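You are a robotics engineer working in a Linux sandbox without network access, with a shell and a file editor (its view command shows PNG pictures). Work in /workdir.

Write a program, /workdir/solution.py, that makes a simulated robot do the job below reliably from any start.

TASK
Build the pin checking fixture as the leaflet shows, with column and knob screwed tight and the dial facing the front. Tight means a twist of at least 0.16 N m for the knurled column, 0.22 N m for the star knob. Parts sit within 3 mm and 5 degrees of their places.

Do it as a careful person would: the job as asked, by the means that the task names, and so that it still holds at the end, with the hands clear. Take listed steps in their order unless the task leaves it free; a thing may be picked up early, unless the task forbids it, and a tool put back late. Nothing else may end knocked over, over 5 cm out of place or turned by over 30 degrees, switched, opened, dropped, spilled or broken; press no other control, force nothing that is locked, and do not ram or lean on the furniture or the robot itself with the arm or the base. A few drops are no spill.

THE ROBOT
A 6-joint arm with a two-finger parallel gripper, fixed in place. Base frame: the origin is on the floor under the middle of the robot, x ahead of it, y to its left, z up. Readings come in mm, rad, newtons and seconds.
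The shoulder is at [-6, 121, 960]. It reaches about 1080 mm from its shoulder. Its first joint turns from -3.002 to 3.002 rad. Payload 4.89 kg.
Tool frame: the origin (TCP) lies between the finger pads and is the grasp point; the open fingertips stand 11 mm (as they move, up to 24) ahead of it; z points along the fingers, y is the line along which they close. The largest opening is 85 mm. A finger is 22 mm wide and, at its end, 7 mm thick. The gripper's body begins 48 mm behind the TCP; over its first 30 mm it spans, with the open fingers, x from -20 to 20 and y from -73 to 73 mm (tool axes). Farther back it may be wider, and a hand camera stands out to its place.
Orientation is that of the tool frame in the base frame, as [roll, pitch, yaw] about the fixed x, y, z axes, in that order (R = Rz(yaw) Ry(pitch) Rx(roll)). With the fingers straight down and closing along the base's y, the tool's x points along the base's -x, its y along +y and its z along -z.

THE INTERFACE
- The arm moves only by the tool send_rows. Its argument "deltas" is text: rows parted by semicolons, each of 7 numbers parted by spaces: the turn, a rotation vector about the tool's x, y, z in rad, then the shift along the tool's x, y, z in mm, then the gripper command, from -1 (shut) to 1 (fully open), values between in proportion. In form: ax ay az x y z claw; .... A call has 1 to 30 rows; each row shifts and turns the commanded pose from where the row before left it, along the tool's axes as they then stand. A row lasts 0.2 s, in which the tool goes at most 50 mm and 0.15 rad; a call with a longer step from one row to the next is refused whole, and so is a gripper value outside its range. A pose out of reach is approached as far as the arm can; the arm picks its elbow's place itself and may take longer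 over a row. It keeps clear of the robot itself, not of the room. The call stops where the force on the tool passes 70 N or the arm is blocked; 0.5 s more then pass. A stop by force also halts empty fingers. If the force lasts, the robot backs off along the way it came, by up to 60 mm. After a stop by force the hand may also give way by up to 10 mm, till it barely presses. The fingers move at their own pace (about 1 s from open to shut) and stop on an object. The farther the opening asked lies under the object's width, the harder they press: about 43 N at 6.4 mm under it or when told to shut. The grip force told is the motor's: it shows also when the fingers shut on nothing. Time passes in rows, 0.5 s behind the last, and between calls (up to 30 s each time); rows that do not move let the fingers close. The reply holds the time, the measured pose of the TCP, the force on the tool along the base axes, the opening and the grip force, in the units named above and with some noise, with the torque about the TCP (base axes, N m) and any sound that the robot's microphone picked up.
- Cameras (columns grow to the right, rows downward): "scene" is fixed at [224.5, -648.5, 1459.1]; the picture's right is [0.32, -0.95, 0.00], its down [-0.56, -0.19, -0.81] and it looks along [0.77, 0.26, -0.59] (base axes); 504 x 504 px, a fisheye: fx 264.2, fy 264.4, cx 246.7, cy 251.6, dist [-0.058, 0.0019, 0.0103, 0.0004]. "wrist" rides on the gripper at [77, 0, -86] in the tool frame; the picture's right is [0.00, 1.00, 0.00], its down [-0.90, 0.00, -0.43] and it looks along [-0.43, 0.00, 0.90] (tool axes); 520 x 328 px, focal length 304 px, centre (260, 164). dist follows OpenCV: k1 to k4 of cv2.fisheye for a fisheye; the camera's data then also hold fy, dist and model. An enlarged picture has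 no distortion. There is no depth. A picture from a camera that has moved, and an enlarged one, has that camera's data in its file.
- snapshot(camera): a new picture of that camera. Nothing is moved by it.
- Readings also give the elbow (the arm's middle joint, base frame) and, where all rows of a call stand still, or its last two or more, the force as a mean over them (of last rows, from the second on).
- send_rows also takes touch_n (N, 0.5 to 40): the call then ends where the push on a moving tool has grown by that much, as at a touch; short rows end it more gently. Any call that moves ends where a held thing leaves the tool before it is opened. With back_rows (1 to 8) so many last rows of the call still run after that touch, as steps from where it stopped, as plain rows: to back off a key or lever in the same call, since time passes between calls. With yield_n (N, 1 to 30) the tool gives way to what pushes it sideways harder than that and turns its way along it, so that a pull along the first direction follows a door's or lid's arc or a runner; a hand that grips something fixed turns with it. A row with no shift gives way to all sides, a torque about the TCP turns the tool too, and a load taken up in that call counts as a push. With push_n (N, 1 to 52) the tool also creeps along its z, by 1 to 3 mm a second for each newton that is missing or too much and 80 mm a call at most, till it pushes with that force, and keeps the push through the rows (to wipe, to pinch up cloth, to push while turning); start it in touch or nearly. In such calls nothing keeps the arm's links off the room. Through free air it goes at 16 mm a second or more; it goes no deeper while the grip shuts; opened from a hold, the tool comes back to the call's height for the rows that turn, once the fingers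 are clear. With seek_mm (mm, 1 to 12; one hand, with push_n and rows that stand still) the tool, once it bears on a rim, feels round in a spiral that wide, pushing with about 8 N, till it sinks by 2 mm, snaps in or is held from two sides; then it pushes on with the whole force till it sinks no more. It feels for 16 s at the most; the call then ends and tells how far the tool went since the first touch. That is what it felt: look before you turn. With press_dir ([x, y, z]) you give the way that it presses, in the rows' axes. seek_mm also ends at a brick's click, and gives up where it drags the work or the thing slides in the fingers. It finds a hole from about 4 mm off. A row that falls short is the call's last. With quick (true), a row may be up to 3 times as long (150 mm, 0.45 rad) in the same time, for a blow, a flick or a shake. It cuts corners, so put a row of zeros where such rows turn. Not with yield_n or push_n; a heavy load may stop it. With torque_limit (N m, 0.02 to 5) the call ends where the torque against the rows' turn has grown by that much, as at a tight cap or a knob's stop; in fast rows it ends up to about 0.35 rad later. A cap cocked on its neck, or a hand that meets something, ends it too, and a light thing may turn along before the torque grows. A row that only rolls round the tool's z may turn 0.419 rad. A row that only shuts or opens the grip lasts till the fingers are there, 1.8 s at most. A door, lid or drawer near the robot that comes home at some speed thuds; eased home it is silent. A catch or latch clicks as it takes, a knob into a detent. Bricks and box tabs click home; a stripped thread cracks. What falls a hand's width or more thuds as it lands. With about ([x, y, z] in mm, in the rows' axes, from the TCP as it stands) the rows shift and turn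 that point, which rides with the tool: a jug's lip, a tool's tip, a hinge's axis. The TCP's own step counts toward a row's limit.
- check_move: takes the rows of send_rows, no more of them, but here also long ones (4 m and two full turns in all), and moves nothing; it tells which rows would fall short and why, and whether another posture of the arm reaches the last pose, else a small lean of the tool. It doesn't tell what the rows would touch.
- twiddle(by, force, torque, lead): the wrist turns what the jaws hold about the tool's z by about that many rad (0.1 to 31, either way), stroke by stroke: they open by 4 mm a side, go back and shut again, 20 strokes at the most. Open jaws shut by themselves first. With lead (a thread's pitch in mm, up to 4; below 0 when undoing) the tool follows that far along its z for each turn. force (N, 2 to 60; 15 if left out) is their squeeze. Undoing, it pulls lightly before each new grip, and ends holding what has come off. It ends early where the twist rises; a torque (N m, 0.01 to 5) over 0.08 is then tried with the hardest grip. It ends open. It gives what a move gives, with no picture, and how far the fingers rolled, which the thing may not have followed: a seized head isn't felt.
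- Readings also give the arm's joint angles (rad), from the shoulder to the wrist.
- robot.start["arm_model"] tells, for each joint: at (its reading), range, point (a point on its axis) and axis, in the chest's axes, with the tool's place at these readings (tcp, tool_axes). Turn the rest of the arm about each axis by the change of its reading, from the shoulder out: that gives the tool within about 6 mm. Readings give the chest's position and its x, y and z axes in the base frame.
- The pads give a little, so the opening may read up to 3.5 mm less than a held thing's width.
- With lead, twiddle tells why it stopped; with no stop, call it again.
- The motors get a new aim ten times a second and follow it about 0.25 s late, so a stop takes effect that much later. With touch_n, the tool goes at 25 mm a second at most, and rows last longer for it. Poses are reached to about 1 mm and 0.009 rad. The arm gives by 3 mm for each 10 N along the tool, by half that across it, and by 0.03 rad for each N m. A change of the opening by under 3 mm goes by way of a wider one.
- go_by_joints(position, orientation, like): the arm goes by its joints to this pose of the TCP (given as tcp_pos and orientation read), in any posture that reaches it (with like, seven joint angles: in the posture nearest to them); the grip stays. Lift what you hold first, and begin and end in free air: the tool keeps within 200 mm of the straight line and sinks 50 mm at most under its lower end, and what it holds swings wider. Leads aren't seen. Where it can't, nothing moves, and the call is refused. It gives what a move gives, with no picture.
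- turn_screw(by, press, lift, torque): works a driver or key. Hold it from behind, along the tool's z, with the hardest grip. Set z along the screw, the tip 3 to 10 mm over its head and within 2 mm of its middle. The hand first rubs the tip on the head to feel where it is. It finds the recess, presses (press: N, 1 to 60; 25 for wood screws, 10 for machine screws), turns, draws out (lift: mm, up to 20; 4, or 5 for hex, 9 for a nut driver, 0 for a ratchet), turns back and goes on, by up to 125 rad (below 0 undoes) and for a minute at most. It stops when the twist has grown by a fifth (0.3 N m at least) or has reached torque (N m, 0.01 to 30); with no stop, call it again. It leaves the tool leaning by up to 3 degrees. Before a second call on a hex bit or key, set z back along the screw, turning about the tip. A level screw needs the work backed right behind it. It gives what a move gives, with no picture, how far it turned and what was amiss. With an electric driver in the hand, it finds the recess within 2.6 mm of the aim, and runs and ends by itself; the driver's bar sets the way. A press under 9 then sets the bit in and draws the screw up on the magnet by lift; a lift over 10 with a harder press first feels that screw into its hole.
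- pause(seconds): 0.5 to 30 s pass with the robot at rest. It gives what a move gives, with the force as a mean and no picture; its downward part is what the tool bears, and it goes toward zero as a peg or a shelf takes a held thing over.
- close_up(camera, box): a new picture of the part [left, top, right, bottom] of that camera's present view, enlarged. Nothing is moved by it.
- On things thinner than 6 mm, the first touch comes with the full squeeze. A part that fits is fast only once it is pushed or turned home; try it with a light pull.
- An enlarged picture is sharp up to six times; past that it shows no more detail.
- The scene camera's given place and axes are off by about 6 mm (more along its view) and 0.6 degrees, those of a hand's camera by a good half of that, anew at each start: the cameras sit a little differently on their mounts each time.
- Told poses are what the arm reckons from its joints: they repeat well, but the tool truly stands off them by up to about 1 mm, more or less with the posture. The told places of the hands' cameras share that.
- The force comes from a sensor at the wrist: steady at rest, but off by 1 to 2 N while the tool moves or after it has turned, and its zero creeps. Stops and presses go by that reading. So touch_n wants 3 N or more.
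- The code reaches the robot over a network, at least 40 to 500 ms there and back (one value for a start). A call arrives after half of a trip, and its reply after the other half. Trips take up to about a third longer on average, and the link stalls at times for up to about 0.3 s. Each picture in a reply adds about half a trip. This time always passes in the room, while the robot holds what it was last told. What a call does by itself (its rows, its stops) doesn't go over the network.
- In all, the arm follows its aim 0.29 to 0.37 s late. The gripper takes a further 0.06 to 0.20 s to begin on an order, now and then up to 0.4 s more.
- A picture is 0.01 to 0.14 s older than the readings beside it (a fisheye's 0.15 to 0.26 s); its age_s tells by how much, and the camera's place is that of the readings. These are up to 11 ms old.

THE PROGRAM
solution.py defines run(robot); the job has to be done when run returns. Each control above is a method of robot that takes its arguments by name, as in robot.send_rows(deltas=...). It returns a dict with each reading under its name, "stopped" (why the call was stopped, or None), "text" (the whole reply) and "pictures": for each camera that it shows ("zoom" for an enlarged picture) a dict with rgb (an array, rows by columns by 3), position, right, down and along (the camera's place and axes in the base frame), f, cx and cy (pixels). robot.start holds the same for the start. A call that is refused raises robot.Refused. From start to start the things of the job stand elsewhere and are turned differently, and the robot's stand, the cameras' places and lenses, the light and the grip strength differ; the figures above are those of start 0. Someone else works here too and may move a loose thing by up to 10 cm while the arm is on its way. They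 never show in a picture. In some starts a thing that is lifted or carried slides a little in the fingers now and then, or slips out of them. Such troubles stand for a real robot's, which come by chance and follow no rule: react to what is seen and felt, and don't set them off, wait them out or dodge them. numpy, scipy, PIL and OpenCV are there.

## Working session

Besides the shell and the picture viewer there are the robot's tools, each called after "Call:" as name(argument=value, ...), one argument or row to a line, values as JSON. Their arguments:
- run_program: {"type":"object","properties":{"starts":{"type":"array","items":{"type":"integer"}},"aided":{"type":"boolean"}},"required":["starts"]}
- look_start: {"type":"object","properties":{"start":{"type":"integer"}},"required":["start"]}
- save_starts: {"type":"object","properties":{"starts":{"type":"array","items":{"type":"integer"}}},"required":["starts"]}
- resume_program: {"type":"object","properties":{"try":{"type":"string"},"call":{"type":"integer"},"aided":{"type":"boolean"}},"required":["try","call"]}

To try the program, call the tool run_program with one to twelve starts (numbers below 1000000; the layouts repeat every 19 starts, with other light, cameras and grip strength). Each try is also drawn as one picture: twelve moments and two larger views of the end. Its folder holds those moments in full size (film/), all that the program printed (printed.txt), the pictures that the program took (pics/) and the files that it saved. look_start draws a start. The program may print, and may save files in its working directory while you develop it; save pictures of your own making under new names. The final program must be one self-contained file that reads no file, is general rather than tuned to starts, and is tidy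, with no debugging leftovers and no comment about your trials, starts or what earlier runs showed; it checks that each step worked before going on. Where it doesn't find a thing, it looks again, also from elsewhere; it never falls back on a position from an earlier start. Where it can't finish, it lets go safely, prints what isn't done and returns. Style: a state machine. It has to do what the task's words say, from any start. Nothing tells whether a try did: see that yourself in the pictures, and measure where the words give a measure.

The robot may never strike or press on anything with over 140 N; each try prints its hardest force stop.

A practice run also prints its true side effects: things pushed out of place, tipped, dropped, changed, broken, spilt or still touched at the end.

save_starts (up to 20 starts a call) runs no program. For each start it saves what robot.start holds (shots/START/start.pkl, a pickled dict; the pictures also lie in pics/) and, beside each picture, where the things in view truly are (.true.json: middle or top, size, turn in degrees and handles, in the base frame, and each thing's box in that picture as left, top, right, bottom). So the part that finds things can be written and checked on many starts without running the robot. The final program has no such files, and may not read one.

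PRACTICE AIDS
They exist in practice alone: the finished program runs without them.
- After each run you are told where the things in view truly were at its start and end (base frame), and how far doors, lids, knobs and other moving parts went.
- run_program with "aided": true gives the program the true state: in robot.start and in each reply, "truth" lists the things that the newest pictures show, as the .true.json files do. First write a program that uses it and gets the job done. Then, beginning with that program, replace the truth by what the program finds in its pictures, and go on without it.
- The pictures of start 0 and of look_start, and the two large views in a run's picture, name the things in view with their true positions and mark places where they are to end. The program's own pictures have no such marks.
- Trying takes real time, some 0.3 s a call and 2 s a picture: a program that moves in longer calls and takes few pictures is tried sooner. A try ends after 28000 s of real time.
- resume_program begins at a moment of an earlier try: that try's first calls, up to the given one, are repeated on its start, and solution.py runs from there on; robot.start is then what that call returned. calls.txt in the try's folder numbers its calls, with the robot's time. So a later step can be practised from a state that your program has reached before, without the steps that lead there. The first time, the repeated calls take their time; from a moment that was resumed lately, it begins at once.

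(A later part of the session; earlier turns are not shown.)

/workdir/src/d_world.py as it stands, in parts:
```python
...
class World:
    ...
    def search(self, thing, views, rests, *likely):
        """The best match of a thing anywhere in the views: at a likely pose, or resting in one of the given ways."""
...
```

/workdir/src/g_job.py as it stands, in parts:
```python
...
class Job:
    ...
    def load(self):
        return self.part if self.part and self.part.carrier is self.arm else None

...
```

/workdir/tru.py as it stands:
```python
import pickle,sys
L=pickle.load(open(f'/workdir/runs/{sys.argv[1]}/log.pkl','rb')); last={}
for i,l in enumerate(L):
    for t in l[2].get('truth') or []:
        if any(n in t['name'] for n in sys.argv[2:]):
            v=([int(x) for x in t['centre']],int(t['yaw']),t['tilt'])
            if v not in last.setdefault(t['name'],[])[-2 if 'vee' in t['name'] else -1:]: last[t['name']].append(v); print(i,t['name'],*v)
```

```bash
cd /workdir; export OMP_NUM_THREADS=1; cat > /tmp/q.py <<'EOF'
import pickle,glob,re,numpy as np
rows=set(); short=set()
for d in sorted(glob.glob('/workdir/runs/02[6789]*')+glob.glob('/workdir/runs/03[23]*')):
    for c,(n,kw,r) in enumerate(pickle.load(open(d+'/log.pkl','rb'))):
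        t=r.get('text','')
        m=re.search(r"tool's z of: \[(.*), (.*)\]",t)
        if 'out of reach' in t: short.add((d[-12:],re.search(r'\(row \d+: (.*?);',t).group(1),tuple(np.round(r['joint angles'],1).tolist())))
        if m:
            j=r['joint angles']; a,b=float(m.group(1)),float(m.group(2)); rows.add((round(j[5],2),round(j[4],1),round(j[6],2),a,b))
R=np.array(sorted(rows)); print(len(R)); 
for r in R[np.unique(np.c_[R[:,0]*20,R[:,2]*3].round(),axis=0,return_index=True)[1]]:
    if abs(r[0]-1.57)>.55: print(r)
print(len(short)); [print(s) for s in sorted(short) if '98' not in s[0]]
EOF
python /tmp/q.py | head -70
```

```text
6388
[ 0.52   2.6    2.54   0.524 -5.585]
[ 0.56   2.3    1.14   1.92  -4.189]
[ 0.53   2.     1.47   1.571 -4.538]
[ 0.53   2.     1.51   1.571 -4.538]
[ 0.55   3.3    1.9    1.047 -4.887]
[ 0.54   2.2    2.31   0.698 -5.236]
[ 0.58   2.2    1.1    1.92  -4.189]
[ 0.59   2.8    1.85   1.222 -4.887]
[ 0.66   1.9    0.82   2.094 -3.84 ]
[ 0.63   1.6    0.89   2.094 -3.84 ]
[ 0.68   1.8    0.78   2.269 -3.84 ]
[ 0.73   1.7    0.69   2.269 -3.665]
[ 0.75   2.3    1.11   1.92  -4.189]
[ 0.75   2.3    1.25   1.745 -4.189]
[ 0.79   2.1   -1.86   4.887 -1.047]
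[ 0.78   2.8   -1.63   4.538 -1.396]
[ 0.81   2.9   -1.42   4.363 -1.571]
[ 0.78   2.3    0.8    2.269 -3.84 ]
[ 0.8    2.     1.31   1.745 -4.363]
[ 0.87   2.9   -1.11   4.014 -1.92 ]
[ 0.87   2.6   -0.4    3.316 -2.618]
[ 0.85   2.3   -0.06   3.142 -2.967]
[ 0.83   1.4    0.55   2.443 -3.491]
[ 0.84   2.2    1.11   1.92  -4.189]
[ 0.83   2.     1.19   1.745 -4.189]
[ 0.89   3.    -1.03   4.014 -1.92 ]
[ 0.89   2.7   -0.28   3.316 -2.793]
[ 0.88   1.8    0.01   2.967 -2.967]
[ 0.88   1.3    0.5    2.443 -3.491]
[ 0.93   3.2   -0.84   3.84  -2.094]
[ 0.94   3.2   -0.81   3.84  -2.094]
[ 0.93   1.7   -0.06   2.967 -2.967]
[ 0.94   1.9    0.83   2.094 -3.84 ]
[ 0.94   1.8    0.84   2.094 -3.84 ]
[ 0.98   2.    -1.97   4.887 -1.047]
[ 0.98   1.9   -1.59   4.538 -1.396]
[ 0.98   3.2   -0.74   3.665 -2.269]
[ 0.99   2.9    0.01   2.967 -2.967]
[ 1.01   1.1    0.18   2.793 -3.142]
[ 0.99   1.8    0.71   2.269 -3.665]
[ 0.99   3.5    0.87   2.094 -3.84 ]
[ 2.13   3.5   -2.46   5.411 -0.524]
[ 2.13   1.    -0.37   3.316 -2.618]
[ 2.13   2.3    0.5    2.443 -3.491]
[ 2.13   1.9    1.31   1.745 -4.363]
[ 2.15   1.8    2.13   0.873 -5.061]
[ 2.18   3.4   -2.37   5.411 -0.698]
[ 2.21   1.7   -0.84   3.84  -2.094]
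[ 2.19   1.5   -0.78   3.84  -2.269]
[ 2.18   1.9    1.07   1.92  -4.014]
[ 2.19   1.1    2.76   0.175 -5.76 ]
[ 2.26   1.8   -0.94   4.014 -2.094]
[ 2.23   1.9    0.7    2.269 -3.665]
[ 2.25   3.     0.96   2.094 -4.014]
[ 2.23   1.1    2.71   0.349 -5.76 ]
[ 2.32   2.2   -1.2    4.189 -1.745]
[ 2.28   1.9   -1.05   4.014 -1.92 ]
[ 2.29   1.3   -0.53   3.491 -2.443]
[ 2.28   3.2    1.03   1.92  -4.014]
[ 2.32   3.1    1.18   1.745 -4.189]
[ 2.33   2.2   -1.2    4.189 -1.745]
[ 2.33   1.5   -0.59   3.665 -2.443]
[ 2.34   2.4    1.82   1.222 -4.887]
[ 2.33   2.3    1.86   1.047 -4.887]
[ 2.33   1.4    2.4    0.524 -5.411]
[ 2.42   2.6   -1.27   4.189 -1.745]
[ 2.41   1.5   -0.7    3.665 -2.269]
[ 2.44   1.9   -0.98   4.014 -2.094]
[ 2.44   1.6   -0.74   3.665 -2.269]
```

```bash
cd /workdir; export OMP_NUM_THREADS=1; sed -i 's/if abs(r\[0\]-1.57)>.55: print(r)/pass/' /tmp/q.py; cat >> /tmp/q.py <<'EOF'
lim=R[(R[:,2]+R[:,3]<2.85)|(R[:,2]+R[:,4]>-2.85)]
for r in lim[np.unique(np.c_[lim[:,0]*50,lim[:,2]*4].round(),axis=0,return_index=True)[1]]: print(r,'free %.2f..%.2f'%(r[2]+r[4],r[2]+r[3]))
F=R[~((R[:,2]+R[:,3]<2.85)|(R[:,2]+R[:,4]>-2.85))]; print('all round free up to',F[:,0].max(),F[:,0].min()); print(F[F[:,0]>2.48][::4])
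EOF
python /tmp/q.py | head -70
```

```text
6388
6
('s/026_start5', 'joint 3 at its end (1 is at the shoulder)', (0.2, 1.3, 0.0, 0.0, 0.9, 2.0, 0.2))
[ 2.57   2.    -1.15   1.571 -0.524] free -1.67..0.42
[ 2.58   2.    -1.17   1.571 -0.524] free -1.69..0.40
[ 2.61   2.4   -1.63   2.094  0.   ] free -1.63..0.46
[ 2.6    2.4   -1.38   1.745 -0.175] free -1.55..0.37
[ 2.59   2.1   -1.21   1.745 -0.524] free -1.73..0.54
[ 2.62   2.6   -1.67   2.094  0.   ] free -1.67..0.42
[ 2.62   1.9   -1.39   1.745 -0.175] free -1.56..0.36
[ 2.62   2.4   -1.37   1.745 -0.175] free -1.55..0.38
all round free up to 2.62 0.52
[[ 2.49   1.7   -0.86   3.84  -2.094]
 [ 2.49   2.3   -1.17   4.189 -1.745]
 [ 2.5    1.9   -0.87   3.84  -2.094]
 [ 2.52   1.7   -0.92   3.84  -2.094]
 [ 2.53   1.7   -0.95   4.014 -2.094]
 [ 2.53   2.1   -0.97   4.014 -2.094]
 [ 2.54   1.9   -0.99   4.014 -2.094]
 [ 2.54   2.2   -0.98   4.014 -1.92 ]
 [ 2.56   1.9   -1.08   4.014 -1.92 ]
 [ 2.57   2.    -1.09   4.014 -1.92 ]
 [ 2.61   2.3   -1.33   4.363 -1.745]
 [ 2.61   2.8   -1.6    4.538 -1.396]
 [ 2.62   2.1   -1.54   4.538 -1.396]
 [ 2.62   2.5   -1.48   4.538 -1.571]]
```

```bash
cd /workdir; f() { awk "/$2/{p=1} p" runs/$1/trace.txt | head -$3 | cut -c1-160; }; f 033_start109 ">> locate gauge arm" 75 | grep -v -E ">> (choose|lift)|base s="; python tru.py 033_start109 "gauge arm" | head -24 | tr '\n' ';'
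```

```text
>> locate gauge arm call 270 t=578
>> prepare gauge arm call 272 t=584
   plan gauge arm FIT w 28 open 44 lean pick 0 tips [ 0.  -0.   2.5] goal [ 0.  7. 74.  0.  0.  0.]
>> aim gauge arm call 272 t=584
   aim s=0.94 seen=0.96 [ 0.23  0.37  0.16 -0.   -0.   -0.05]
>> grip gauge arm call 276 t=590
   grip off [-0.09  0.22  0.17 -0.14  0.27  0.01] F [0.2  0.41 0.16] w 28.0  
   load s=0.92 seen=0.77 [-0.28  0.18  0.08  0.01  0.1  -0.08]
>> carry gauge arm call 282 t=602
   load s=0.81 seen=0.81 [-0.12  0.24  0.08  0.    0.11 -0.1 ]
   load s=0.81 seen=0.82 [-0.03  0.23  0.2   0.01  0.3  -0.09] diff 0.4
>> seat gauge arm call 287 t=610
   hover off [-0.15 -0.07 38.52 -0.01 -0.19 -0.2 ] F [-6.3  5.2 -5.4] w 28.0  
   touch off [-0.05  0.03  0.12 -0.16 -0.13 -0.2 ] F [0.1 0.2 0.5] w 28.0 stopped in row 23: touch 
   load s=0.73 seen=0.70 [ 0.25  0.24  0.06  0.    0.01 -0.12]
   load s=0.78 seen=0.70 [-0.14  0.2   0.63  0.   -0.37 -0.15] diff 0.4
>> release gauge arm call 292 t=625
>> verify gauge arm call 296 t=632
   verify s=0.86 seen=0.90 [-0.71  0.28  0.5   3.39  3.49  0.24] gauge arm misfit 0.3 mm 2.2 up 4.9 deg
gauge arm: it sits 2.2 mm and 4.9 degrees off its place
   IN-HAND error (tool frame) [ 0.02 -0.54  0.02] tilt 4.8
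>> prepare gauge arm call 302 t=637
   plan gauge arm FIT w 28 open 44 lean pick 5 tips [ 0. -4.  4.] goal [-0.  7. 74.  0.  0.  0.]
>> aim gauge arm call 302 t=637
   aim s=0.83 seen=0.89 [-0.05 -0.23 -0.24 -0.   -0.   -0.  ]
>> grip gauge arm call 306 t=645
   grip off [ 0.03  0.49  0.46 -0.11  0.18  0.17] F [ 0.51 -1.89  0.4 ] w 28.0  
   load s=0.77 seen=0.80 [-0.04  0.1  -0.03 -0.01 -0.1  -0.34]
>> seat gauge arm call 311 t=655
   hover off [-0.18 -0.36  1.08  0.04 -0.32 -0.11] F [ 1.13 -1.7   0.28] w 28.0  
   touch off [-0.08 -0.46  1.08  0.05 -0.2  -0.11] F [ 0.4 -0.5  0.9] w 28.0 stopped in row 5: touch 
   load s=0.75 seen=0.77 [ 0.05  0.14  0.02  0.   -0.24 -0.29]
   load s=0.95 seen=0.76 [-0.42  0.11  1.33 -0.02 -2.11 -0.35] diff 1.2
>> release gauge arm call 315 t=659
>> verify gauge arm call 319 t=666
   verify s=0.95 seen=0.89 [-0.49  0.24  0.37  3.23  1.77 -0.21] gauge arm misfit 0.6 mm 2.2 up 3.7 deg
   IN-HAND error (tool frame) [ 0.66 -0.36 -0.7 ] tilt 5.8
>> locate thick washer call 325 t=670
>> prepare thick washer call 327 t=675
   plan thick washer FIT w 26 open 42 lean pick 0 tips [0. 0. 3.] goal [  -0.   20.   88.    0.   -0. -120.]
>> aim thick washer call 327 t=675
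   aim s=0.99 seen=1.00 [ 0.08 -0.2   0.67 -0.    0.   -0.42]
>> grip thick washer call 331 t=684
   grip off [-0.2   0.1   0.03  0.01 -0.39  0.18] F [ 0.23  0.41 -0.19] w 25.2  
   load s=0.94 seen=0.70 [-0.3   0.26  0.15 -0.    0.21 -0.01]
>> carry thick washer call 337 t=697
   load s=1.00 seen=0.70 [-0.15  0.26  0.12  0.01  0.18 -0.  ]
   load s=1.00 seen=0.69 [ 0.    0.28 -0.04 -0.02  0.81  0.01] diff 0.3
>> seat thick washer call 342 t=702
   hover off [-0.58 -0.15 24.41  0.2   0.37  0.02] F [1.  0.1 0. ] w 25.2  
   touch off [ 0.02 -0.45  0.81  0.2   0.37  0.02] F [0.3 0.2 0.4] w 25.2 stopped in row 5: touch 
   load s=0.97 seen=0.59 [-0.1   0.26  0.11  0.01  0.17 -0.01]
   load s=0.98 seen=0.58 [ 0.14  0.27 -0.11  0.01  1.3   0.  ] diff 0.3
>> release thick washer call 347 t=714
>> verify thick washer call 351 t=721
   verify s=0.95 seen=1.00 [-0.18  0.14  0.89  0.85  0.52  0.18] thick washer misfit 0.2 mm 0.9 up 1.0 deg
   IN-HAND error (tool frame) [-0.14 -0.02 -0.11] tilt 1.0
>> locate star knob call 357 t=726
>> prepare star knob call 359 t=730
   plan star knob FIT w 35.5 open 51.5 lean pick 0 tips [-0. -0. 10.] goal [ -0.  20.  97.   0.   0. 120.]
>> aim star knob call 359 t=730
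   aim s=0.86 seen=1.00 [ 0.36 -0.35  0.55 -0.    0.   -0.05]
0 gauge arm [698, 16, 747] -21 0;282 gauge arm [698, 16, 773] -21 0;283 gauge arm [591, 208, 887] 112 0;285 gauge arm [591, 208, 874] 112 0;288 gauge arm [591, 208, 861] 112 0;289 gauge arm [591, 208, 859] 112 0;290 gauge arm [591, 208, 836] 112 0;291 gauge arm [591, 208, 821] 112 0;293 gauge arm [591, 208, 821] 112 3;310 gauge arm [591, 208, 821] 113 3;312 gauge arm [591, 208, 822] 112 2;316 gauge arm [591, 208, 821] 111 3;345 gauge arm [591, 208, 821] 111 0;348 gauge arm [591, 208, 821] 112 0;390 gauge arm [591, 208, 821] 112 1;391 gauge arm [591, 208, 821] 112 0;392 gauge arm [591, 208, 821] 112 1;409 gauge arm [591, 208, 821] 111 1;410 gauge arm [591, 208, 821] 112 1;411 gauge arm [591, 208, 821] 111 1;412 gauge arm [591, 208, 821] 112 1;414 gauge arm [591, 208, 821] 111 1;415 gauge arm [591, 208, 821] 112 1;416 gauge arm [591, 208, 821] 111 1;
```

```bash
cd /workdir; ls; wc -l src/*.py; cat src/e_arm.py
```

```text
build.sh
colours.py
dbg1.py
dbg10.py
dbg11.py
dbg12.py
dbg13.py
dbg14.py
dbg15.py
dbg16.py
dbg17.py
dbg18.py
dbg2.py
dbg3.py
dbg4.py
dbg5.py
dbg6.py
dbg7.py
dbg8.py
dbg9.py
dev.py
dev_fit.py
drops.py
ed.py
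ev.py
exp1.py
exp2.py
final_031.py
grip_ov.py
mark.py
measure.py
mkstate.py
mont.py
motion_dev.py
ortho.py
pics
pv.py
rec.py
replay.py
resume.py
runs
shots
show_truth.py
solution.py
src
src_026
src_027
src_028
src_029
st.py
start0
t_dial.py
t_disc.py
t_find.py
t_hunt.py
t_leaf.py
t_load.py
t_one.py
t_pin.py
t_plan.py
t_rest.py
t_sheen.py
t_slid.py
t_survey.py
t_vee.py
t_vee2.py
t_ver.py
tr.sh
tri.py
tru.py
ts.sh
z_dev.py
   160 src/a_geom.py
   217 src/b_kinds.py
   467 src/c_vision.py
   356 src/d_world.py
   135 src/e_arm.py
   225 src/f_plan.py
   504 src/g_job.py
  2064 total


# ---------------------------------------------------------------- the arm

SHOULDER = np.array([60.0, 0.0, 960.0])
UPPER_ARM, FOREARM, WRIST_OFFSET, WRIST_LINK, HAND_LENGTH = 425.0, 392.0, 134.0, 100.0, 242.0
OPEN = 85
LEAST_TURN = 0.009


def bearing_of(point):
    return math.atan2(point[1] - SHOULDER[1], point[0] - SHOULDER[0])


class Trouble(Exception):
    """A step didn't go as planned."""


class Posture:
    """How the arm stands, with its elbow up, for a pose of the tool."""

    def __init__(self, pose):
        self.pose = pose
        pointing = pose[:3, 2]
        self.wrist = pose[:3, 3] - HAND_LENGTH * pointing
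        x, y, _ = self.wrist - SHOULDER
        self.swing = math.atan2(y, x) - math.asin(min(1.0, WRIST_OFFSET / math.hypot(x, y)))
        self.outward = np.array([math.cos(self.swing), math.sin(self.swing), 0])
        self.sideways = np.array([-math.sin(self.swing), math.cos(self.swing), 0])
        along_link = self.sideways @ pose[:3, :2]
        self.roll = math.atan2(along_link[0], along_link[1])
        link = pose[:3, :2] @ [-math.cos(self.roll), math.sin(self.roll)]
        self.knuckle = self.wrist - WRIST_LINK * link
        out, up = (self.knuckle - SHOULDER) @ self.outward, self.knuckle[2] - SHOULDER[2]
        self.span = max(math.hypot(out, up), 1.0)
        cosine = (UPPER_ARM ** 2 + self.span ** 2 - FOREARM ** 2) / (2 * UPPER_ARM * self.span)
        self.shoulder_angle = math.atan2(out, up) - math.acos(np.clip(cosine, -1, 1))

    @property
    def slack(self):
        """About how many mm the tool is inside what the arm reaches without coming near the robot's body."""
        farthest_back = np.interp(self.swing, [0.1, 0.25], [-0.62, -0.3])
        return min(806 - self.span, self.span - 153, (self.shoulder_angle - farthest_back) * 300)

    @property
    def reachable(self):
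        return self.slack > 0 and abs(self.roll) < 2.98

    @property
    def links(self):
        """Centres of balls, 60 mm in radius, that hold the wrist and the forearm."""
        elbow = SHOULDER + UPPER_ARM * (math.sin(self.shoulder_angle) * self.outward + math.cos(self.shoulder_angle) * UP)
        forearm = np.linspace(self.knuckle - WRIST_OFFSET * self.sideways, elbow, 6)
        return np.vstack([self.wrist, self.wrist + 50 * self.pose[:3, 2], self.knuckle, forearm])

    @property
    def polar(self):
        """The TCP's bearing, radius and height, the tool's lean outward and sideways, and its roll."""
        x, y, _ = self.pose[:3, 3] - SHOULDER
        bearing = math.atan2(y, x)
        lean = (turn(z=-bearing) @ self.pose)[:2, 2]
        return np.array([bearing, math.hypot(x, y), self.pose[2, 3], *lean, self.roll])

    @classmethod
    def at(cls, polar):
        bearing, radius, height, outward, sideways, roll = polar
        lean = math.hypot(outward, sideways)
        tip = np.array([sideways, -outward]) * math.asin(lean) / max(lean, 1e-9)
        pose = shift(*SHOULDER[:2]) @ turn(z=bearing) @ shift(radius, 0, height) @ turn(*tip) @ DOWN
        return cls(pose @ turn(z=roll - cls(pose).roll))


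def steps_between(start, end, length, angle=0.13):
    """Poses along the straight way from start to end, at most a length and an angle apart."""
    way, vector = end[:3, 3] - start[:3, 3], turn_vector(inverse(start) @ end)
    count = max(1, math.ceil(norm(way) / length), math.ceil(norm(vector) / angle))
    return [shift(*way * k / count) @ start @ turn(*vector * k / count) for k in range(1, count + 1)]


class Arm:
    """The robot's controls, by poses in the base frame, and its newest readings."""

    def __init__(self, robot):
        self.robot = robot
        self.opening = OPEN
        self.note(robot.start)

    def note(self, reply):
        self.reply = reply
        self.pose = shift(*reply['tcp_pos'])
        self.pose[:3, :3] = Rotation.from_euler('xyz', reply['orientation']).as_matrix()
        self.width = reply['width']
        return reply

    @property
    def height(self):
        return self.pose[2, 3]

    @property
    def twist(self):
        """The torque against a turn of the tool about its z."""
        return -float(self.pose[:3, 2] @ self.reply['wrist_torque'])

    def follow(self, poses, rests=1, **options):
        """Goes through the poses, a row for each, and returns why it was stopped, if it was.
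        The robot rounds each row's numbers, so the next row makes up for that."""
        aim, rows = self.pose, []
        for pose in poses + poses[-1:] * rests:
            step = inverse(aim) @ pose
            vector, way = turn_vector(step).round(3), step[:3, 3].round(1)
            aim = aim @ shift(*way) @ turn(*vector)
            rows.append(' '.join(f'{value:.3f}' for value in (*vector, *way, 2 * self.opening / OPEN - 1)))
        for first in range(0, len(rows), 30):
            if self.note(self.robot.send_rows(deltas=';'.join(rows[first:first + 30]), **options))['stopped']:
                break
        return self.reply['stopped']

    def glide(self, goal, pace=20, tip=(0, 0, 0), **options):
        """Goes straight to a pose, at `pace` mm a row. The arm moves in whole mm and in whole least turns along
        the base's axes; of such moves, that one is taken which brings the tool's point `tip` nearest its place."""
        vector = np.round(turn_vector(goal @ inverse(self.pose)) / LEAST_TURN) * LEAST_TURN
        turned = shift(*self.pose[:3, 3]) @ turn(*vector) @ shift(*-self.pose[:3, 3]) @ self.pose
        end = shift(*np.round(apply(goal, tip) - apply(turned, tip))) @ turned
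        return self.follow(steps_between(self.pose, end, pace), **options)

    def move_by(self, way, pace, **options):
        return self.glide(shift(*way) @ self.pose, pace, **options)

    def miss(self, goal):
        """How far the tool is from a pose, in mm, with each degree counted as one more."""
        return norm(goal[:3, 3] - self.pose[:3, 3]) + norm(turn_vector(inverse(goal) @ self.pose)) / DEGREE

    def set_opening(self, opening, rests=0):
        self.opening = float(np.clip(opening, 0, OPEN))
        self.follow([self.pose], rests)
```

```bash
cd /workdir; cat src/f_plan.py
```

```text
# ---------------------------------------------------------------- planning

CRUISE = BENCH + 175    # on longer ways, the hand and its load stay above this


@dataclass
class Plan:
    """How a part is to be held and where it is to go."""
    hold: np.ndarray        # the tool's pose in the part's frame
    width: float
    opening: float          # of the fingers on the way in
    goal: np.ndarray        # the part's pose there: in the base's frame if it is to be fitted
    fitting: bool


@functools.lru_cache(maxsize=None)
def hand_cloud(width):
    return np.vstack([shape.cloud for shape in hand(width)])


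@functools.lru_cache(maxsize=None)
def holds(kind):
    """All poses of the tool in a part's frame at which the pads bear on it; with the width and a cost of each."""
    found = []
    for rank, grip in enumerate(kind.grips):
        patch, reach = np.insert(grip.patch, 1, 0, axis=1), finger_reach(grip.width)
        usual = None
        for lean, slide, less in itertools.product(all_round(24), (0, -4, 4, -8, 8), (0, -3, 1.5, 3, 5, 7.5, 11, 16, 22)):
            tool = turn(y=lean) @ shift(slide, 0, grip.depth - less - reach)
            x, _, z = apply(inverse(tool), patch).T
            bearing = np.clip((reach - z - 1.5) / 3, 0, 1) @ ((abs(x) < 10) & (z > reach - 34))
            usual = usual or bearing
            if bearing >= 0.2 * usual:
                cost = 2 * rank + 10 * max(0.0, 1 - bearing / usual) + abs(slide) / 4 + abs(less) / 6
                found += [(frame @ tool, grip.width, cost) for frame in grip.frames]
    return [np.array(column) for column in zip(*found)]


def lean_of(tools):
    return np.arccos(np.clip(-tools[..., 2, 2], -1, 1))


def leaning_costs(tools, widths, most):
    """The cost of each pose's lean; infinite beyond `most` degrees, and where a fingertip would meet the bench."""
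    x, y, z, height = tools[:, 2].T
    lowest = height + z * finger_reach(widths) - abs(x) * 11 - abs(y) * (widths / 2 + 7.5)
    return np.where((lean_of(tools) > most * DEGREE) | (lowest < BENCH + 0.9), math.inf, 6 * lean_of(tools))


def backed_off(tool, shape, pose):
    """The pose of the tool, drawn back along its z, at which the fingertips are well clear of a body."""
    nearest = apply(inverse(tool) @ pose, shape.points)[:, 2].min()
    return tool @ shift(z=min(-70.0, nearest - 55))


class Planner:
    """Chooses holds, places, viewpoints and ways that keep clear of all things on the bench."""

    def __init__(self, world, camera):
        self.world, self.camera = world, camera

    def crowding(self, tool, opening, without=(), load=None, least=0.5, wanted=6.0):
        """A cost that grows as the hand nears anything; infinite where it would touch, or can't get there."""
        posture = Posture(tool)
        if not posture.reachable:
            return math.inf
        cloud = apply(tool, hand_cloud(round(opening)))
        if cloud[:, 2].min() < BENCH + 0.9 or posture.links[:, 2].min() < BENCH + 110:
            return math.inf
        if load:
            cloud = np.vstack([cloud, apply(tool @ load.place, load.kind.shape.cloud)])
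            without = (*without, load)
        gap = min(self.world.gap(cloud, wanted, without), self.world.gap(posture.links, 60 + wanted, without) - 60)
        if gap < least:
            return math.inf
        return 10 * (1 - gap / wanted) ** 2 + self.world.risk(cloud) + 3 * max(0.0, 1 - posture.slack / 25)

    def way_in(self, part, pose, tool, width, openings, least, wanted):
        """The cost of bringing the hand round a part at a pose (or away from it), and the best opening for that."""
        shape = part.kind.shape
        cost = self.crowding(tool, width, [part], None, least, wanted)
        if cost == math.inf or shape.gap(apply(inverse(pose) @ tool, hand_cloud(round(width + 3))), 1) < 0.4:
            return math.inf, None
        back = backed_off(tool, shape, pose)
        choices = []
        for opening in openings:
            way = [tool, tool @ shift(z=-15), tool @ shift(z=-35), back]
            worst = max(self.crowding(pose, opening, [part], None, least, wanted) for pose in way)
            choices.append((worst + len(choices), opening))
            if choices[-1][0] < len(choices):
                break
        worst, opening = min(choices)
        return max(cost, worst), opening

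    def plan(self, part, goals, lean, least):
        """The best way to bring a part to one of the (cost, pose) goals, with the hand leaning there by at most
        `lean` degrees: hold, width, opening and goal. `least` is the room that the hand needs where it picks."""
        tools, widths, costs = holds(part.kind)
        priors = costs + leaning_costs(part.pose @ tools, widths, 62) + np.array(
            [cost + 2 * leaning_costs(pose @ tools, widths, lean) for cost, pose in goals])
        picks, places, best, lowest = {}, {}, None, math.inf
        order = np.argsort(priors, axis=None)[:np.isfinite(priors).sum()]
        for g, k in zip(*np.unravel_index(order, priors.shape)):
            if priors[g, k] >= lowest - 0.5 or len(picks) + len(places) > 5000:
                break
            if k not in picks:
                openings = [min(OPEN, widths[k] + more) for more in (16, 8)]
                picks[k] = self.way_in(part, part.pose, part.pose @ tools[k], widths[k], openings, least, 5)
            if priors[g, k] + picks[k][0] >= lowest:
                continue
            goal = goals[g][1]
            key = (goal @ tools[k] * [100, 100, 100, 2]).round().astype(int).tobytes()
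            if key not in places:
                places[key] = self.way_in(part, goal, goal @ tools[k], widths[k], [widths[k] + 7], 0.5, 2.5)[0]
                if not Posture(shift(z=part.kind.entry + 25) @ goal @ tools[k]).reachable:
                    places[key] = math.inf
            rolls = sum(max(0.0, abs(Posture(pose @ tools[k]).roll) - 1.5) for pose in (part.pose, goal))
            total = priors[g, k] + picks[k][0] + places[key] + rolls
            if total < lowest:
                best, lowest = (tools[k], widths[k], picks[k][1], goal), total
        return best

    def seats(self, part):
        """The (cost, pose) goals at which a part may be fitted. The dial can be turned once it is in."""
        seat = self.world.base.pose @ part.seat
        if part.kind is KINDS['dial']:
            return [(bool(angle) * 8 + abs(angle), seat @ turn(z=angle)) for angle in all_round(24)]
        twins = [shift(z=part.kind.drop) @ seat @ turn(z=angle) for angle in all_round(part.kind.sides or 24)]
        if part.kind is KINDS['pin']:
            return [(0, twin @ shift(z=0.4) @ flip) for twin in twins for flip in (np.eye(4), DOWN)]
        return [(0, twin) for twin in twins]

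    def plan_fitting(self, part):
        found = self.plan(part, self.seats(part), part.kind.lean, 2.0)
        return found and Plan(*found[:3], inverse(self.world.base.pose) @ found[3], True)

    def free_places(self, part):
        """For each way in which a part can rest, the usual one first: its (cost, pose) goals on free spots."""
        spots = self.world.free_spots(part)
        kind = part.kind
        for rest in [kind.rests[0], *(resting(kind.shape, slant) for slant in kind.slants), *kind.rests[1:]] if spots else ():
            middle = apply(rest, kind.shape.middle) * [1, 1, 0]
            yield [(k / 2, shift(*spot) @ turn(z=angle) @ shift(*-middle) @ rest)
                   for k, spot in enumerate(spots) for angle in all_round(8)]

    def plan_moving(self, part):
        for goals in self.free_places(part):
            found = self.plan(part, goals, 77, 0.5)
            if found:
                return Plan(*found, False)
        return None

    def plan_putting_away(self, part, width):
        """A plan that sets the held part down on a free spot: as it can rest, or else as it hangs."""
        hold, spins = inverse(part.place), [turn(z=angle) for angle in all_round(1 if part.kind.sides else 24)]
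        for goals in self.free_places(part):
            choices = [(cost + 12 * lean_of(pose @ spin @ hold), pose @ spin) for cost, pose in goals for spin in spins]
            for _, goal in sorted(choices, key=lambda choice: choice[0])[:48]:
                if lean_of(goal @ hold) < 70 * DEGREE and self.crowding(shift(z=3) @ goal @ hold, width + 7, [part]) < math.inf:
                    return Plan(hold, width, width + 7, goal, False)
        for spot in self.world.free_spots(part):
            goal = shift(*spot + 8 * UP) @ resting(part.kind.shape, shift(*-part.middle) @ part.pose)
            return Plan(hold, width, width + 7, goal, False)
        return None

    def vantage(self, thing, point, distance, azimuth, opening, load=None):
        """A pose of the tool from which the camera sees a point from a distance, if it can along an azimuth."""
        aim = apply(self.camera.mount, [0, 0, distance])
        options = sorted((2 * abs(offset) + abs(tilt) / 10, offset, tilt)
                         for offset in all_round(12) for tilt in (0, 12, -12, 24, 36))
        best, lowest = None, math.inf
        for cost, offset, tilt in options:
            if cost >= lowest:
                break
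            tool = shift(*point) @ turn(z=azimuth + offset) @ turn(y=-tilt * DEGREE) @ DOWN @ shift(*-aim)
            cost += self.crowding(tool, opening, load=load, least=10, wanted=25)
            if cost < lowest and thing and thing.pose is not None:
                cost += 6 * self.world.share_hidden(thing, (tool @ self.camera.mount)[:3, 3])
            if cost < lowest:
                best, lowest = tool, cost
        if best is None:
            raise Trouble('there is no place to look from')
        return best

    def route(self, start, goal, opening, load):
        """Poses that lead from start to goal, over the top of everything unless the way is short."""
        a, b = Posture(start).polar, Posture(goal).polar
        hang = 30 if load is None else max(30, np.linalg.norm(apply(load.place, load.kind.shape.points), axis=1).max())
        short = norm(start[:3, 3] - goal[:3, 3]) < 130 or min(a[2], b[2]) > CRUISE + hang
        ways = [[a, b]] if short else []
        for more, radius in ((0, 1200), (0, 680), (70, 680), (140, 560)):
            tops = [np.r_[p[:2], max(p[2], CRUISE + hang + more), p[3:]] for p in (a, b)]
            inner = [np.r_[p[0], min(p[1], radius), p[2:]] for p in tops]
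            ways.append([a, tops[0], inner[0], inner[1], tops[1], b])
        best, lowest = None, math.inf
        for way in ways:
            poses = self.along(way)
            cost = sum(min(50.0, self.crowding(pose, opening, load=load, wanted=15)) for pose in poses[:-1])
            if cost < lowest:
                best, lowest = poses, cost
            if cost < 8:
                break
        return [pose for pair in zip([start] + best[:-1], best[:-1] + [goal]) for pose in steps_between(*pair, 46, 0.145)]

    @staticmethod
    def within_reach(polar):
        """The pose at polar coordinates, drawn in or out to where the arm reaches."""
        polar = polar.copy()
        posture = Posture.at(polar)
        while posture.slack < 5 and abs(polar[1] - 560) > 8:
            polar[1] += 8 * np.sign(560 - polar[1])
            posture = Posture.at(polar)
        return posture.pose

    def along(self, way):
        """Poses between the polar corners of a way."""
        poses = []
        for a, b in zip(way, way[1:]):
            bearing, radius, height, outward, sideways, roll = b - a
            length = norm([bearing * max(a[1], b[1]), radius, height])
            count = math.ceil(max(length / 40, norm([abs(roll) + abs(bearing), 1.4 * outward, 1.4 * sideways]) / 0.135))
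            poses += [self.within_reach(polar) for polar in np.linspace(a, b, count + 1)[1:]]
        return poses or [Posture.at(way[-1]).pose]
```

```bash
cd /workdir; sed -n 1,330p src/g_job.py
```

```text
# ---------------------------------------------------------------- the job

STATIONS = [(450, -10, -10), (450, 420, -10), (570, 420, 5), (720, 420, 14), (720, -10, 14), (570, -10, 5)]
TILES = [[0, 0, 325, 205], [195, 0, 520, 205]]
LOOKOUTS = [(x, y, BENCH) for x, side in ((400, 1), (650, -1), (900, 1)) for y in (-220, 150, 520)[::side]]
PROBES = [np.array([x, y, 0]) for x in range(-2, 3) for y in range(-2, 3) if abs(x * y) < 4]
PITCH = 1.25
LOBE = 60 * DEGREE
PATIENCE = 24    # how often a state may be entered for the same part


class Job:
    """The state machine. Each state is a method that returns the next one, or raises Trouble."""

    def __init__(self, robot):
        self.robot = robot
        self.arm = Arm(robot)
        self.camera = Camera(robot.start['pictures']['wrist'], self.arm.pose)
        self.world = World()
        self.planner = Planner(self.world, self.camera)
        self.part = self.plan = None
        self.calibrated = False
        self.shaken = False     # whether something has fallen since the fixture was last inspected
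        self.amiss = set()      # parts that sit badly in the fixture and can't be gripped there
        self.flips = 0          # how often the gauge arm was found upside down
        self.visits = collections.Counter()

    def run(self):
        state = self.survey
        while state:
            self.visits[state.__name__, self.part] += 1
            if self.visits[state.__name__, self.part] > PATIENCE:
                state = self.finish
            try:
                state = state()
            except (Trouble, self.robot.Refused) as trouble:
                print(f'{self.part.name if self.part else "bench"}, {state.__name__}: {trouble}')
                state = None if state == self.finish else self.recover

    # ---- moving and looking

    def travel(self, goal):
        stopped = self.arm.follow(self.planner.route(self.arm.pose, goal, self.arm.opening, self.load))
        if stopped or self.arm.miss(goal) > 12:
            raise Trouble(f'the arm did not get there ({stopped or "it fell short"})')

    def picture(self, box=None):
        if box is None:
            picture = self.robot.snapshot(camera='wrist')['pictures']['wrist']
        else:
            picture = self.robot.close_up(camera='wrist', box=box)['pictures']['zoom']
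        return View(self.camera, picture, self.arm.pose, self.arm.width)

    def close_up(self, *things):
        points = np.vstack([apply(thing.pose, thing.kind.shape.points) for thing in things])
        return self.picture(self.camera.box_round(points, self.arm.pose))

    def face(self, thing, distance, azimuth, point=None):
        point = thing.middle if point is None else point
        self.travel(self.planner.vantage(thing, point, distance, azimuth, self.arm.opening, self.load))

    def sight_base(self, views, spread, weight=1.0):
        base = self.world.base
        found = self.world.fit(base, views, spread)
        self.trace('base', found)
        if found.support < 0.5:
            base.lose()
            raise Trouble('the base is not where it was')
        base.pose = blend(base.pose, found.pose, weight)

    def check_fit(self, *parts):
        """Measures from two sides how parts sit in the fixture. One that sits amiss counts as loose again."""
        world, wide, close = self.world, [], []
        azimuth = heading(self.arm.pose @ DOWN)
        for offset in (0, math.copysign(QUARTER, Posture(self.arm.pose).roll)):
            self.face(parts[-1], 200, azimuth + offset)
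            wide.append(self.close_up(*parts, world.base))
            close.append(self.close_up(*parts))
        self.sight_base(wide, level(1.5, 1, 1))
        for part in parts:
            found = world.measure(part, wide, close)
            beside, above, degrees = world.misfit(part, found.pose)
            self.trace('verify', found, part, 'misfit %.1f mm %.1f up %.1f deg' % (beside, above, degrees))
            if found.support < 0.45 and found.seen > 0.25:
                print(f'{part.name}: it is not seen in its place')
                part.lose()
            elif world.sits_well(part, found.pose):
                part.put(found.pose, world.base)
            else:
                print(f'{part.name}: it sits {math.hypot(beside, above):.1f} mm and {degrees:.1f} degrees off its place')
                part.put(found.pose)

    # ---- the part in the hand

    @property
    def load(self):
        return self.part if self.part and self.part.carrier is self.arm else None

    @property
    def holding(self):
        return self.arm.width > self.plan.width - 5

    @property
    def pads(self):
        """The frame between the pads, in the tool's."""
        return shift(z=finger_reach(self.plan.width) - 8)

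    def fit_load(self, view, along, across, degrees):
        """Fits the held part, letting it lie somewhat farther along the fingers, across them, or turned."""
        spread = (across, 0.7, along, 0.008, degrees * DEGREE, 0.01)
        return match(*self.part.body, [view], self.world.bodies(self.part), spread, self.arm.pose @ self.pads)

    def check_hold(self):
        if not self.holding:
            raise Trouble('it has slipped out of the fingers')

    def sight_load(self):
        """Follows the held part up if it has slid in the fingers; returns whether it is seen there."""
        self.check_hold()
        view = self.close_up(self.part)
        still = self.fit_load(view, 0.3, 0.7, 0.5)
        self.trace('load', still)
        slid = best_of(*(self.fit_load(view, along, 0.3, degrees) for along, degrees in ((5, 3), (14, 15), (4, 30))))
        self.trace('load', slid, 'diff %.1f' % view.difference(*self.part.body, slid.pose))
        if slid.support > max(still.support + 0.1, 0.45) and view.difference(*self.part.body, slid.pose) > 0.9:
            self.part.pose = slid.pose
        return max(still.support, slid.support) > 0.45

    def target(self):
        """The pose of the tool at which the held part is at its goal."""
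        goal = self.plan.goal
        if self.plan.fitting:
            goal = shift(*self.world.play(self.part)) @ self.world.base.pose @ goal
        return goal @ inverse(self.part.place)

    def height_to_go(self):
        return self.arm.height - self.target()[2, 3]

    def hover(self, height):
        """Brings the lower end of the held part to a height straight above its goal."""
        target, points = self.target(), apply(self.part.place, self.part.kind.shape.points)
        heights = apply(target, points)[:, 2]
        tip = points[heights < heights.min() + 0.5].mean(0)
        for _ in range(2):
            self.arm.glide(shift(z=height) @ target, 4, tip)
        self.trace('hover', target)

    def insert(self, enough):
        """Lowers the held part to within `enough` of its seat; where it catches, it is tried a little to each side.
        If it gets no lower than a slide in the fingers explains, but is hemmed in, it has arrived too."""
        arm, kind = self.arm, self.part.kind
        self.hover(min(kind.entry + 3, self.height_to_go() + 1))
        lowest, spots, tries = math.inf, [], 0
        for force in [5] * 22 + [8] * 10:
            touched = arm.move_by((0, 0, kind.drop / 2 - self.height_to_go() - 6), 0.8, touch_n=force)
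            self.trace('touch', self.target())
            self.check_hold()
            if not (touched or kind.drop):
                raise Trouble('it meets nothing where its seat should be')
            height, tries = self.height_to_go(), tries + 1
            if height < lowest - 1.5 or not spots:
                lowest, spots, tries = height, self.spots_to_try(height < kind.entry - 4), 0
            if height < enough or tries in (3, 7) and height < enough + 8 and self.is_hemmed_in():
                return
            spot = spots.pop(0)
            arm.move_by((0, 0, max(spot[2] - arm.height, 1)), 3)
            arm.move_by((spot - arm.pose[:3, 3]) * [1, 1, 0], 3)
        raise Trouble('it does not go in')

    def is_hemmed_in(self):
        """Whether the held part meets something to both sides along the fingers' closing line; and for a vee block,
        which may have only one end in its pocket, also across that line."""
        arm, start = self.arm, self.arm.pose
        ways = [(0, 4), (0, -4)] + [(4, 0), (-4, 0)] * (self.part.kind is KINDS['vee'])
        arm.move_by(UP, 3)
        met = all(arm.glide(shift(z=1) @ start @ shift(*way), 0.8, touch_n=5) for way in ways)
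        arm.glide(start, 1)
        self.trace('hemmed in', met)
        return met

    def spots_to_try(self, engaged):
        """Places for the TCP just above and beside where it is: first toward the seat, the way it is pushed,
        and along the pads, where the hold is least well known."""
        arm = self.arm
        lead = np.array(arm.reply['wrist_force']) / 6 if engaged else self.target()[:3, 3] - arm.pose[:3, 3]
        lead = np.clip(lead, -1, 1) * [1, 1, 0]
        probes = [probe for probe in PROBES if 0 < norm(probe) < (1.5 if engaged else 3)]
        probes.sort(key=lambda probe: norm(probe - lead) + 0.5 * abs((probe - lead) @ arm.pose[:3, 1]))
        return [arm.pose[:3, 3] + probe + 2 * UP for probe in probes]

    def let_go(self):
        arm, part = self.arm, self.part
        part.put(part.pose)
        arm.set_opening(max(self.plan.width + 7, arm.width), 2)
        clear = backed_off(arm.pose, part.kind.shape, part.pose)
        arm.glide(arm.pose @ shift(z=-12), 4)
        arm.glide(clear, 15)
        arm.set_opening(OPEN)

    # ---- states

    def survey(self):
        """Looks over the whole bench."""
        self.arm.set_opening(OPEN)
        views, aside = [], 35 * ((self.visits['survey', None] - 1) % 3)
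        for x, y, tilt in STATIONS:
            self.travel(shift(x + aside / 2, y - aside, BENCH + 370) @ turn(y=-tilt * DEGREE) @ DOWN)
            views += [self.picture(tile) for tile in TILES]
        self.camera.learn_tint(views)
        self.world.map_bench(views)
        self.world.overview = views
        return self.calibrate

    def calibrate(self):
        """Learns from views of the base how the camera sits; then finds all else in the survey's pictures."""
        world, base = self.world, self.world.base
        world.find_roughly(base)
        if base.pose is None:
            raise Trouble('the base is not seen')
        world.find_leaflet()
        views = []
        for height, rolls in ((215, (-2.1, 0, 2.1)), (135, (2.1, 0, -2.1))):
            for roll in rolls:
                over = shift(*base.middle[:2], BENCH + height) @ DOWN
                self.travel(self.planner.within_reach(np.r_[Posture(over).polar[:5], roll]))
                views.append(self.close_up(base))
        fit = calibrate(self.camera, base, views)
        self.trace('calibration', fit)
        if fit < 0.7:
            self.camera.correction = np.eye(4)
            raise Trouble('the views of the base do not agree')
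        self.calibrated = True
        world.map_bench(views)
        world.find_all()
        return self.choose

    def choose(self):
        """Takes up the leaflet's next part."""
        world = self.world
        left = [part for part in world.parts if part.carrier is not world.base]
        self.part = left[0] if left else self.part
        if world.base.pose is None or self.part.pose is None:
            return self.hunt
        if self.shaken or not left:
            return self.inspect
        return self.prepare if self.part.examined or world.engaged(self.part) else self.locate

    def hunt(self):
        """Looks for the base or the part, whichever is missing: from three sides round where it was,
        then all over the bench."""
        world, best = self.world, Match(None)
        thing = world.base if world.base.pose is None else self.part.carrier or self.part
        turned = self.visits['hunt', self.part] - 1
        turned = 0.4 * (turned % 4) * (-1) ** turned
        looks = [(point, [turned]) for point in LOOKOUTS]
        if thing.last_seen is not None:
            looks.insert(0, ((*thing.last_seen[:2], BENCH + 20), [turned - 1.6, turned, turned + 1.6]))
        for point, angles in looks:
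            views = []
            for angle in angles:
                self.face(None, 330, bearing_of(point) + angle, point)
                views.append(self.picture())
            world.refresh(views, thing)
            if thing.pose is None and thing is self.part and world.base.pose is not None:
                best = best_of(best, world.discover(thing, views, np.array(point), 230))
                self.trace('lead', round(best.support, 2), best.pose is not None and best.pose[:3, 3])
            if thing.pose is not None or best.support > 0.7:
                break
        if thing.pose is None and best.support > 0.45:
            thing.pose = best.pose
        if thing.pose is None:
            if thing is self.part.carrier and thing is not world.base:
                self.part.carrier = self.part.place = None
            raise Trouble(f'the {thing.name} is not found')
        return self.examine if thing is self.part and world.base.pose is not None else self.choose

    def examine(self):
        """Finds out from three sides, close up, how the part lies."""
        world, part, views = self.world, self.part, []
        point, reach = part.middle, part.kind.shape.radius + 22
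        for angle in (-2.1, 0, 2.1):
            self.face(part, 175 + reach, bearing_of(point) + angle)
            views.append(self.picture(self.camera.box_round(point + box(reach, reach, -reach, reach), self.arm.pose)))
        found = world.discover(part, views, point, reach)
        self.trace('examine', round(found.support, 2), found.pose)
        if found.support < 0.56:
            part.dismiss()
            raise Trouble('it is not where it was seen')
        part.put(found.pose, world.base if world.sits_well(part, found.pose) and not part.kind.torque else None)
        part.examined = True
        return self.choose

    def locate(self):
        """Sees where the part is now, and what is round it."""
        part = self.part
        self.face(part, 330, bearing_of(part.middle))
        self.world.refresh([self.picture()], part.carrier or part)
        return self.prepare if part.pose is not None and self.world.base.pose is not None else self.choose

    def prepare(self):
        """Plans to fit the part; or first to move it to a better place, or to move a part that is in its way."""
        world, part, planner = self.world, self.part, self.planner
        near = world.neighbours(part)
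        for gap, other in near:
            if gap < 3 and not other.examined:
                self.part = other
                return self.examine
        in_the_way = [other for gap, other in near if gap < 3 and other.middle[2] > part.middle[2] + 5
                      and apply(other.pose, other.kind.shape.points)[:, 2].min() > BENCH + 5]
        self.plan = None if in_the_way else planner.plan_fitting(part) or planner.plan_moving(part)
        for other in in_the_way or [other for _, other in near]:
            if not self.plan:
                self.part, self.plan = other, planner.plan_moving(other)
        if self.plan:
            return self.aim
        self.part = part
        if not part.examined:
            return self.examine
        if world.engaged(part):
            part.put(part.pose, world.base)
            self.amiss.add(part)
        else:
            part.dismiss()
        raise Trouble('there is no way to grip it')

    def aim(self):
        """Measures the part closely from two sides, ending over it."""
        part, shape = self.part, self.part.kind.shape
```

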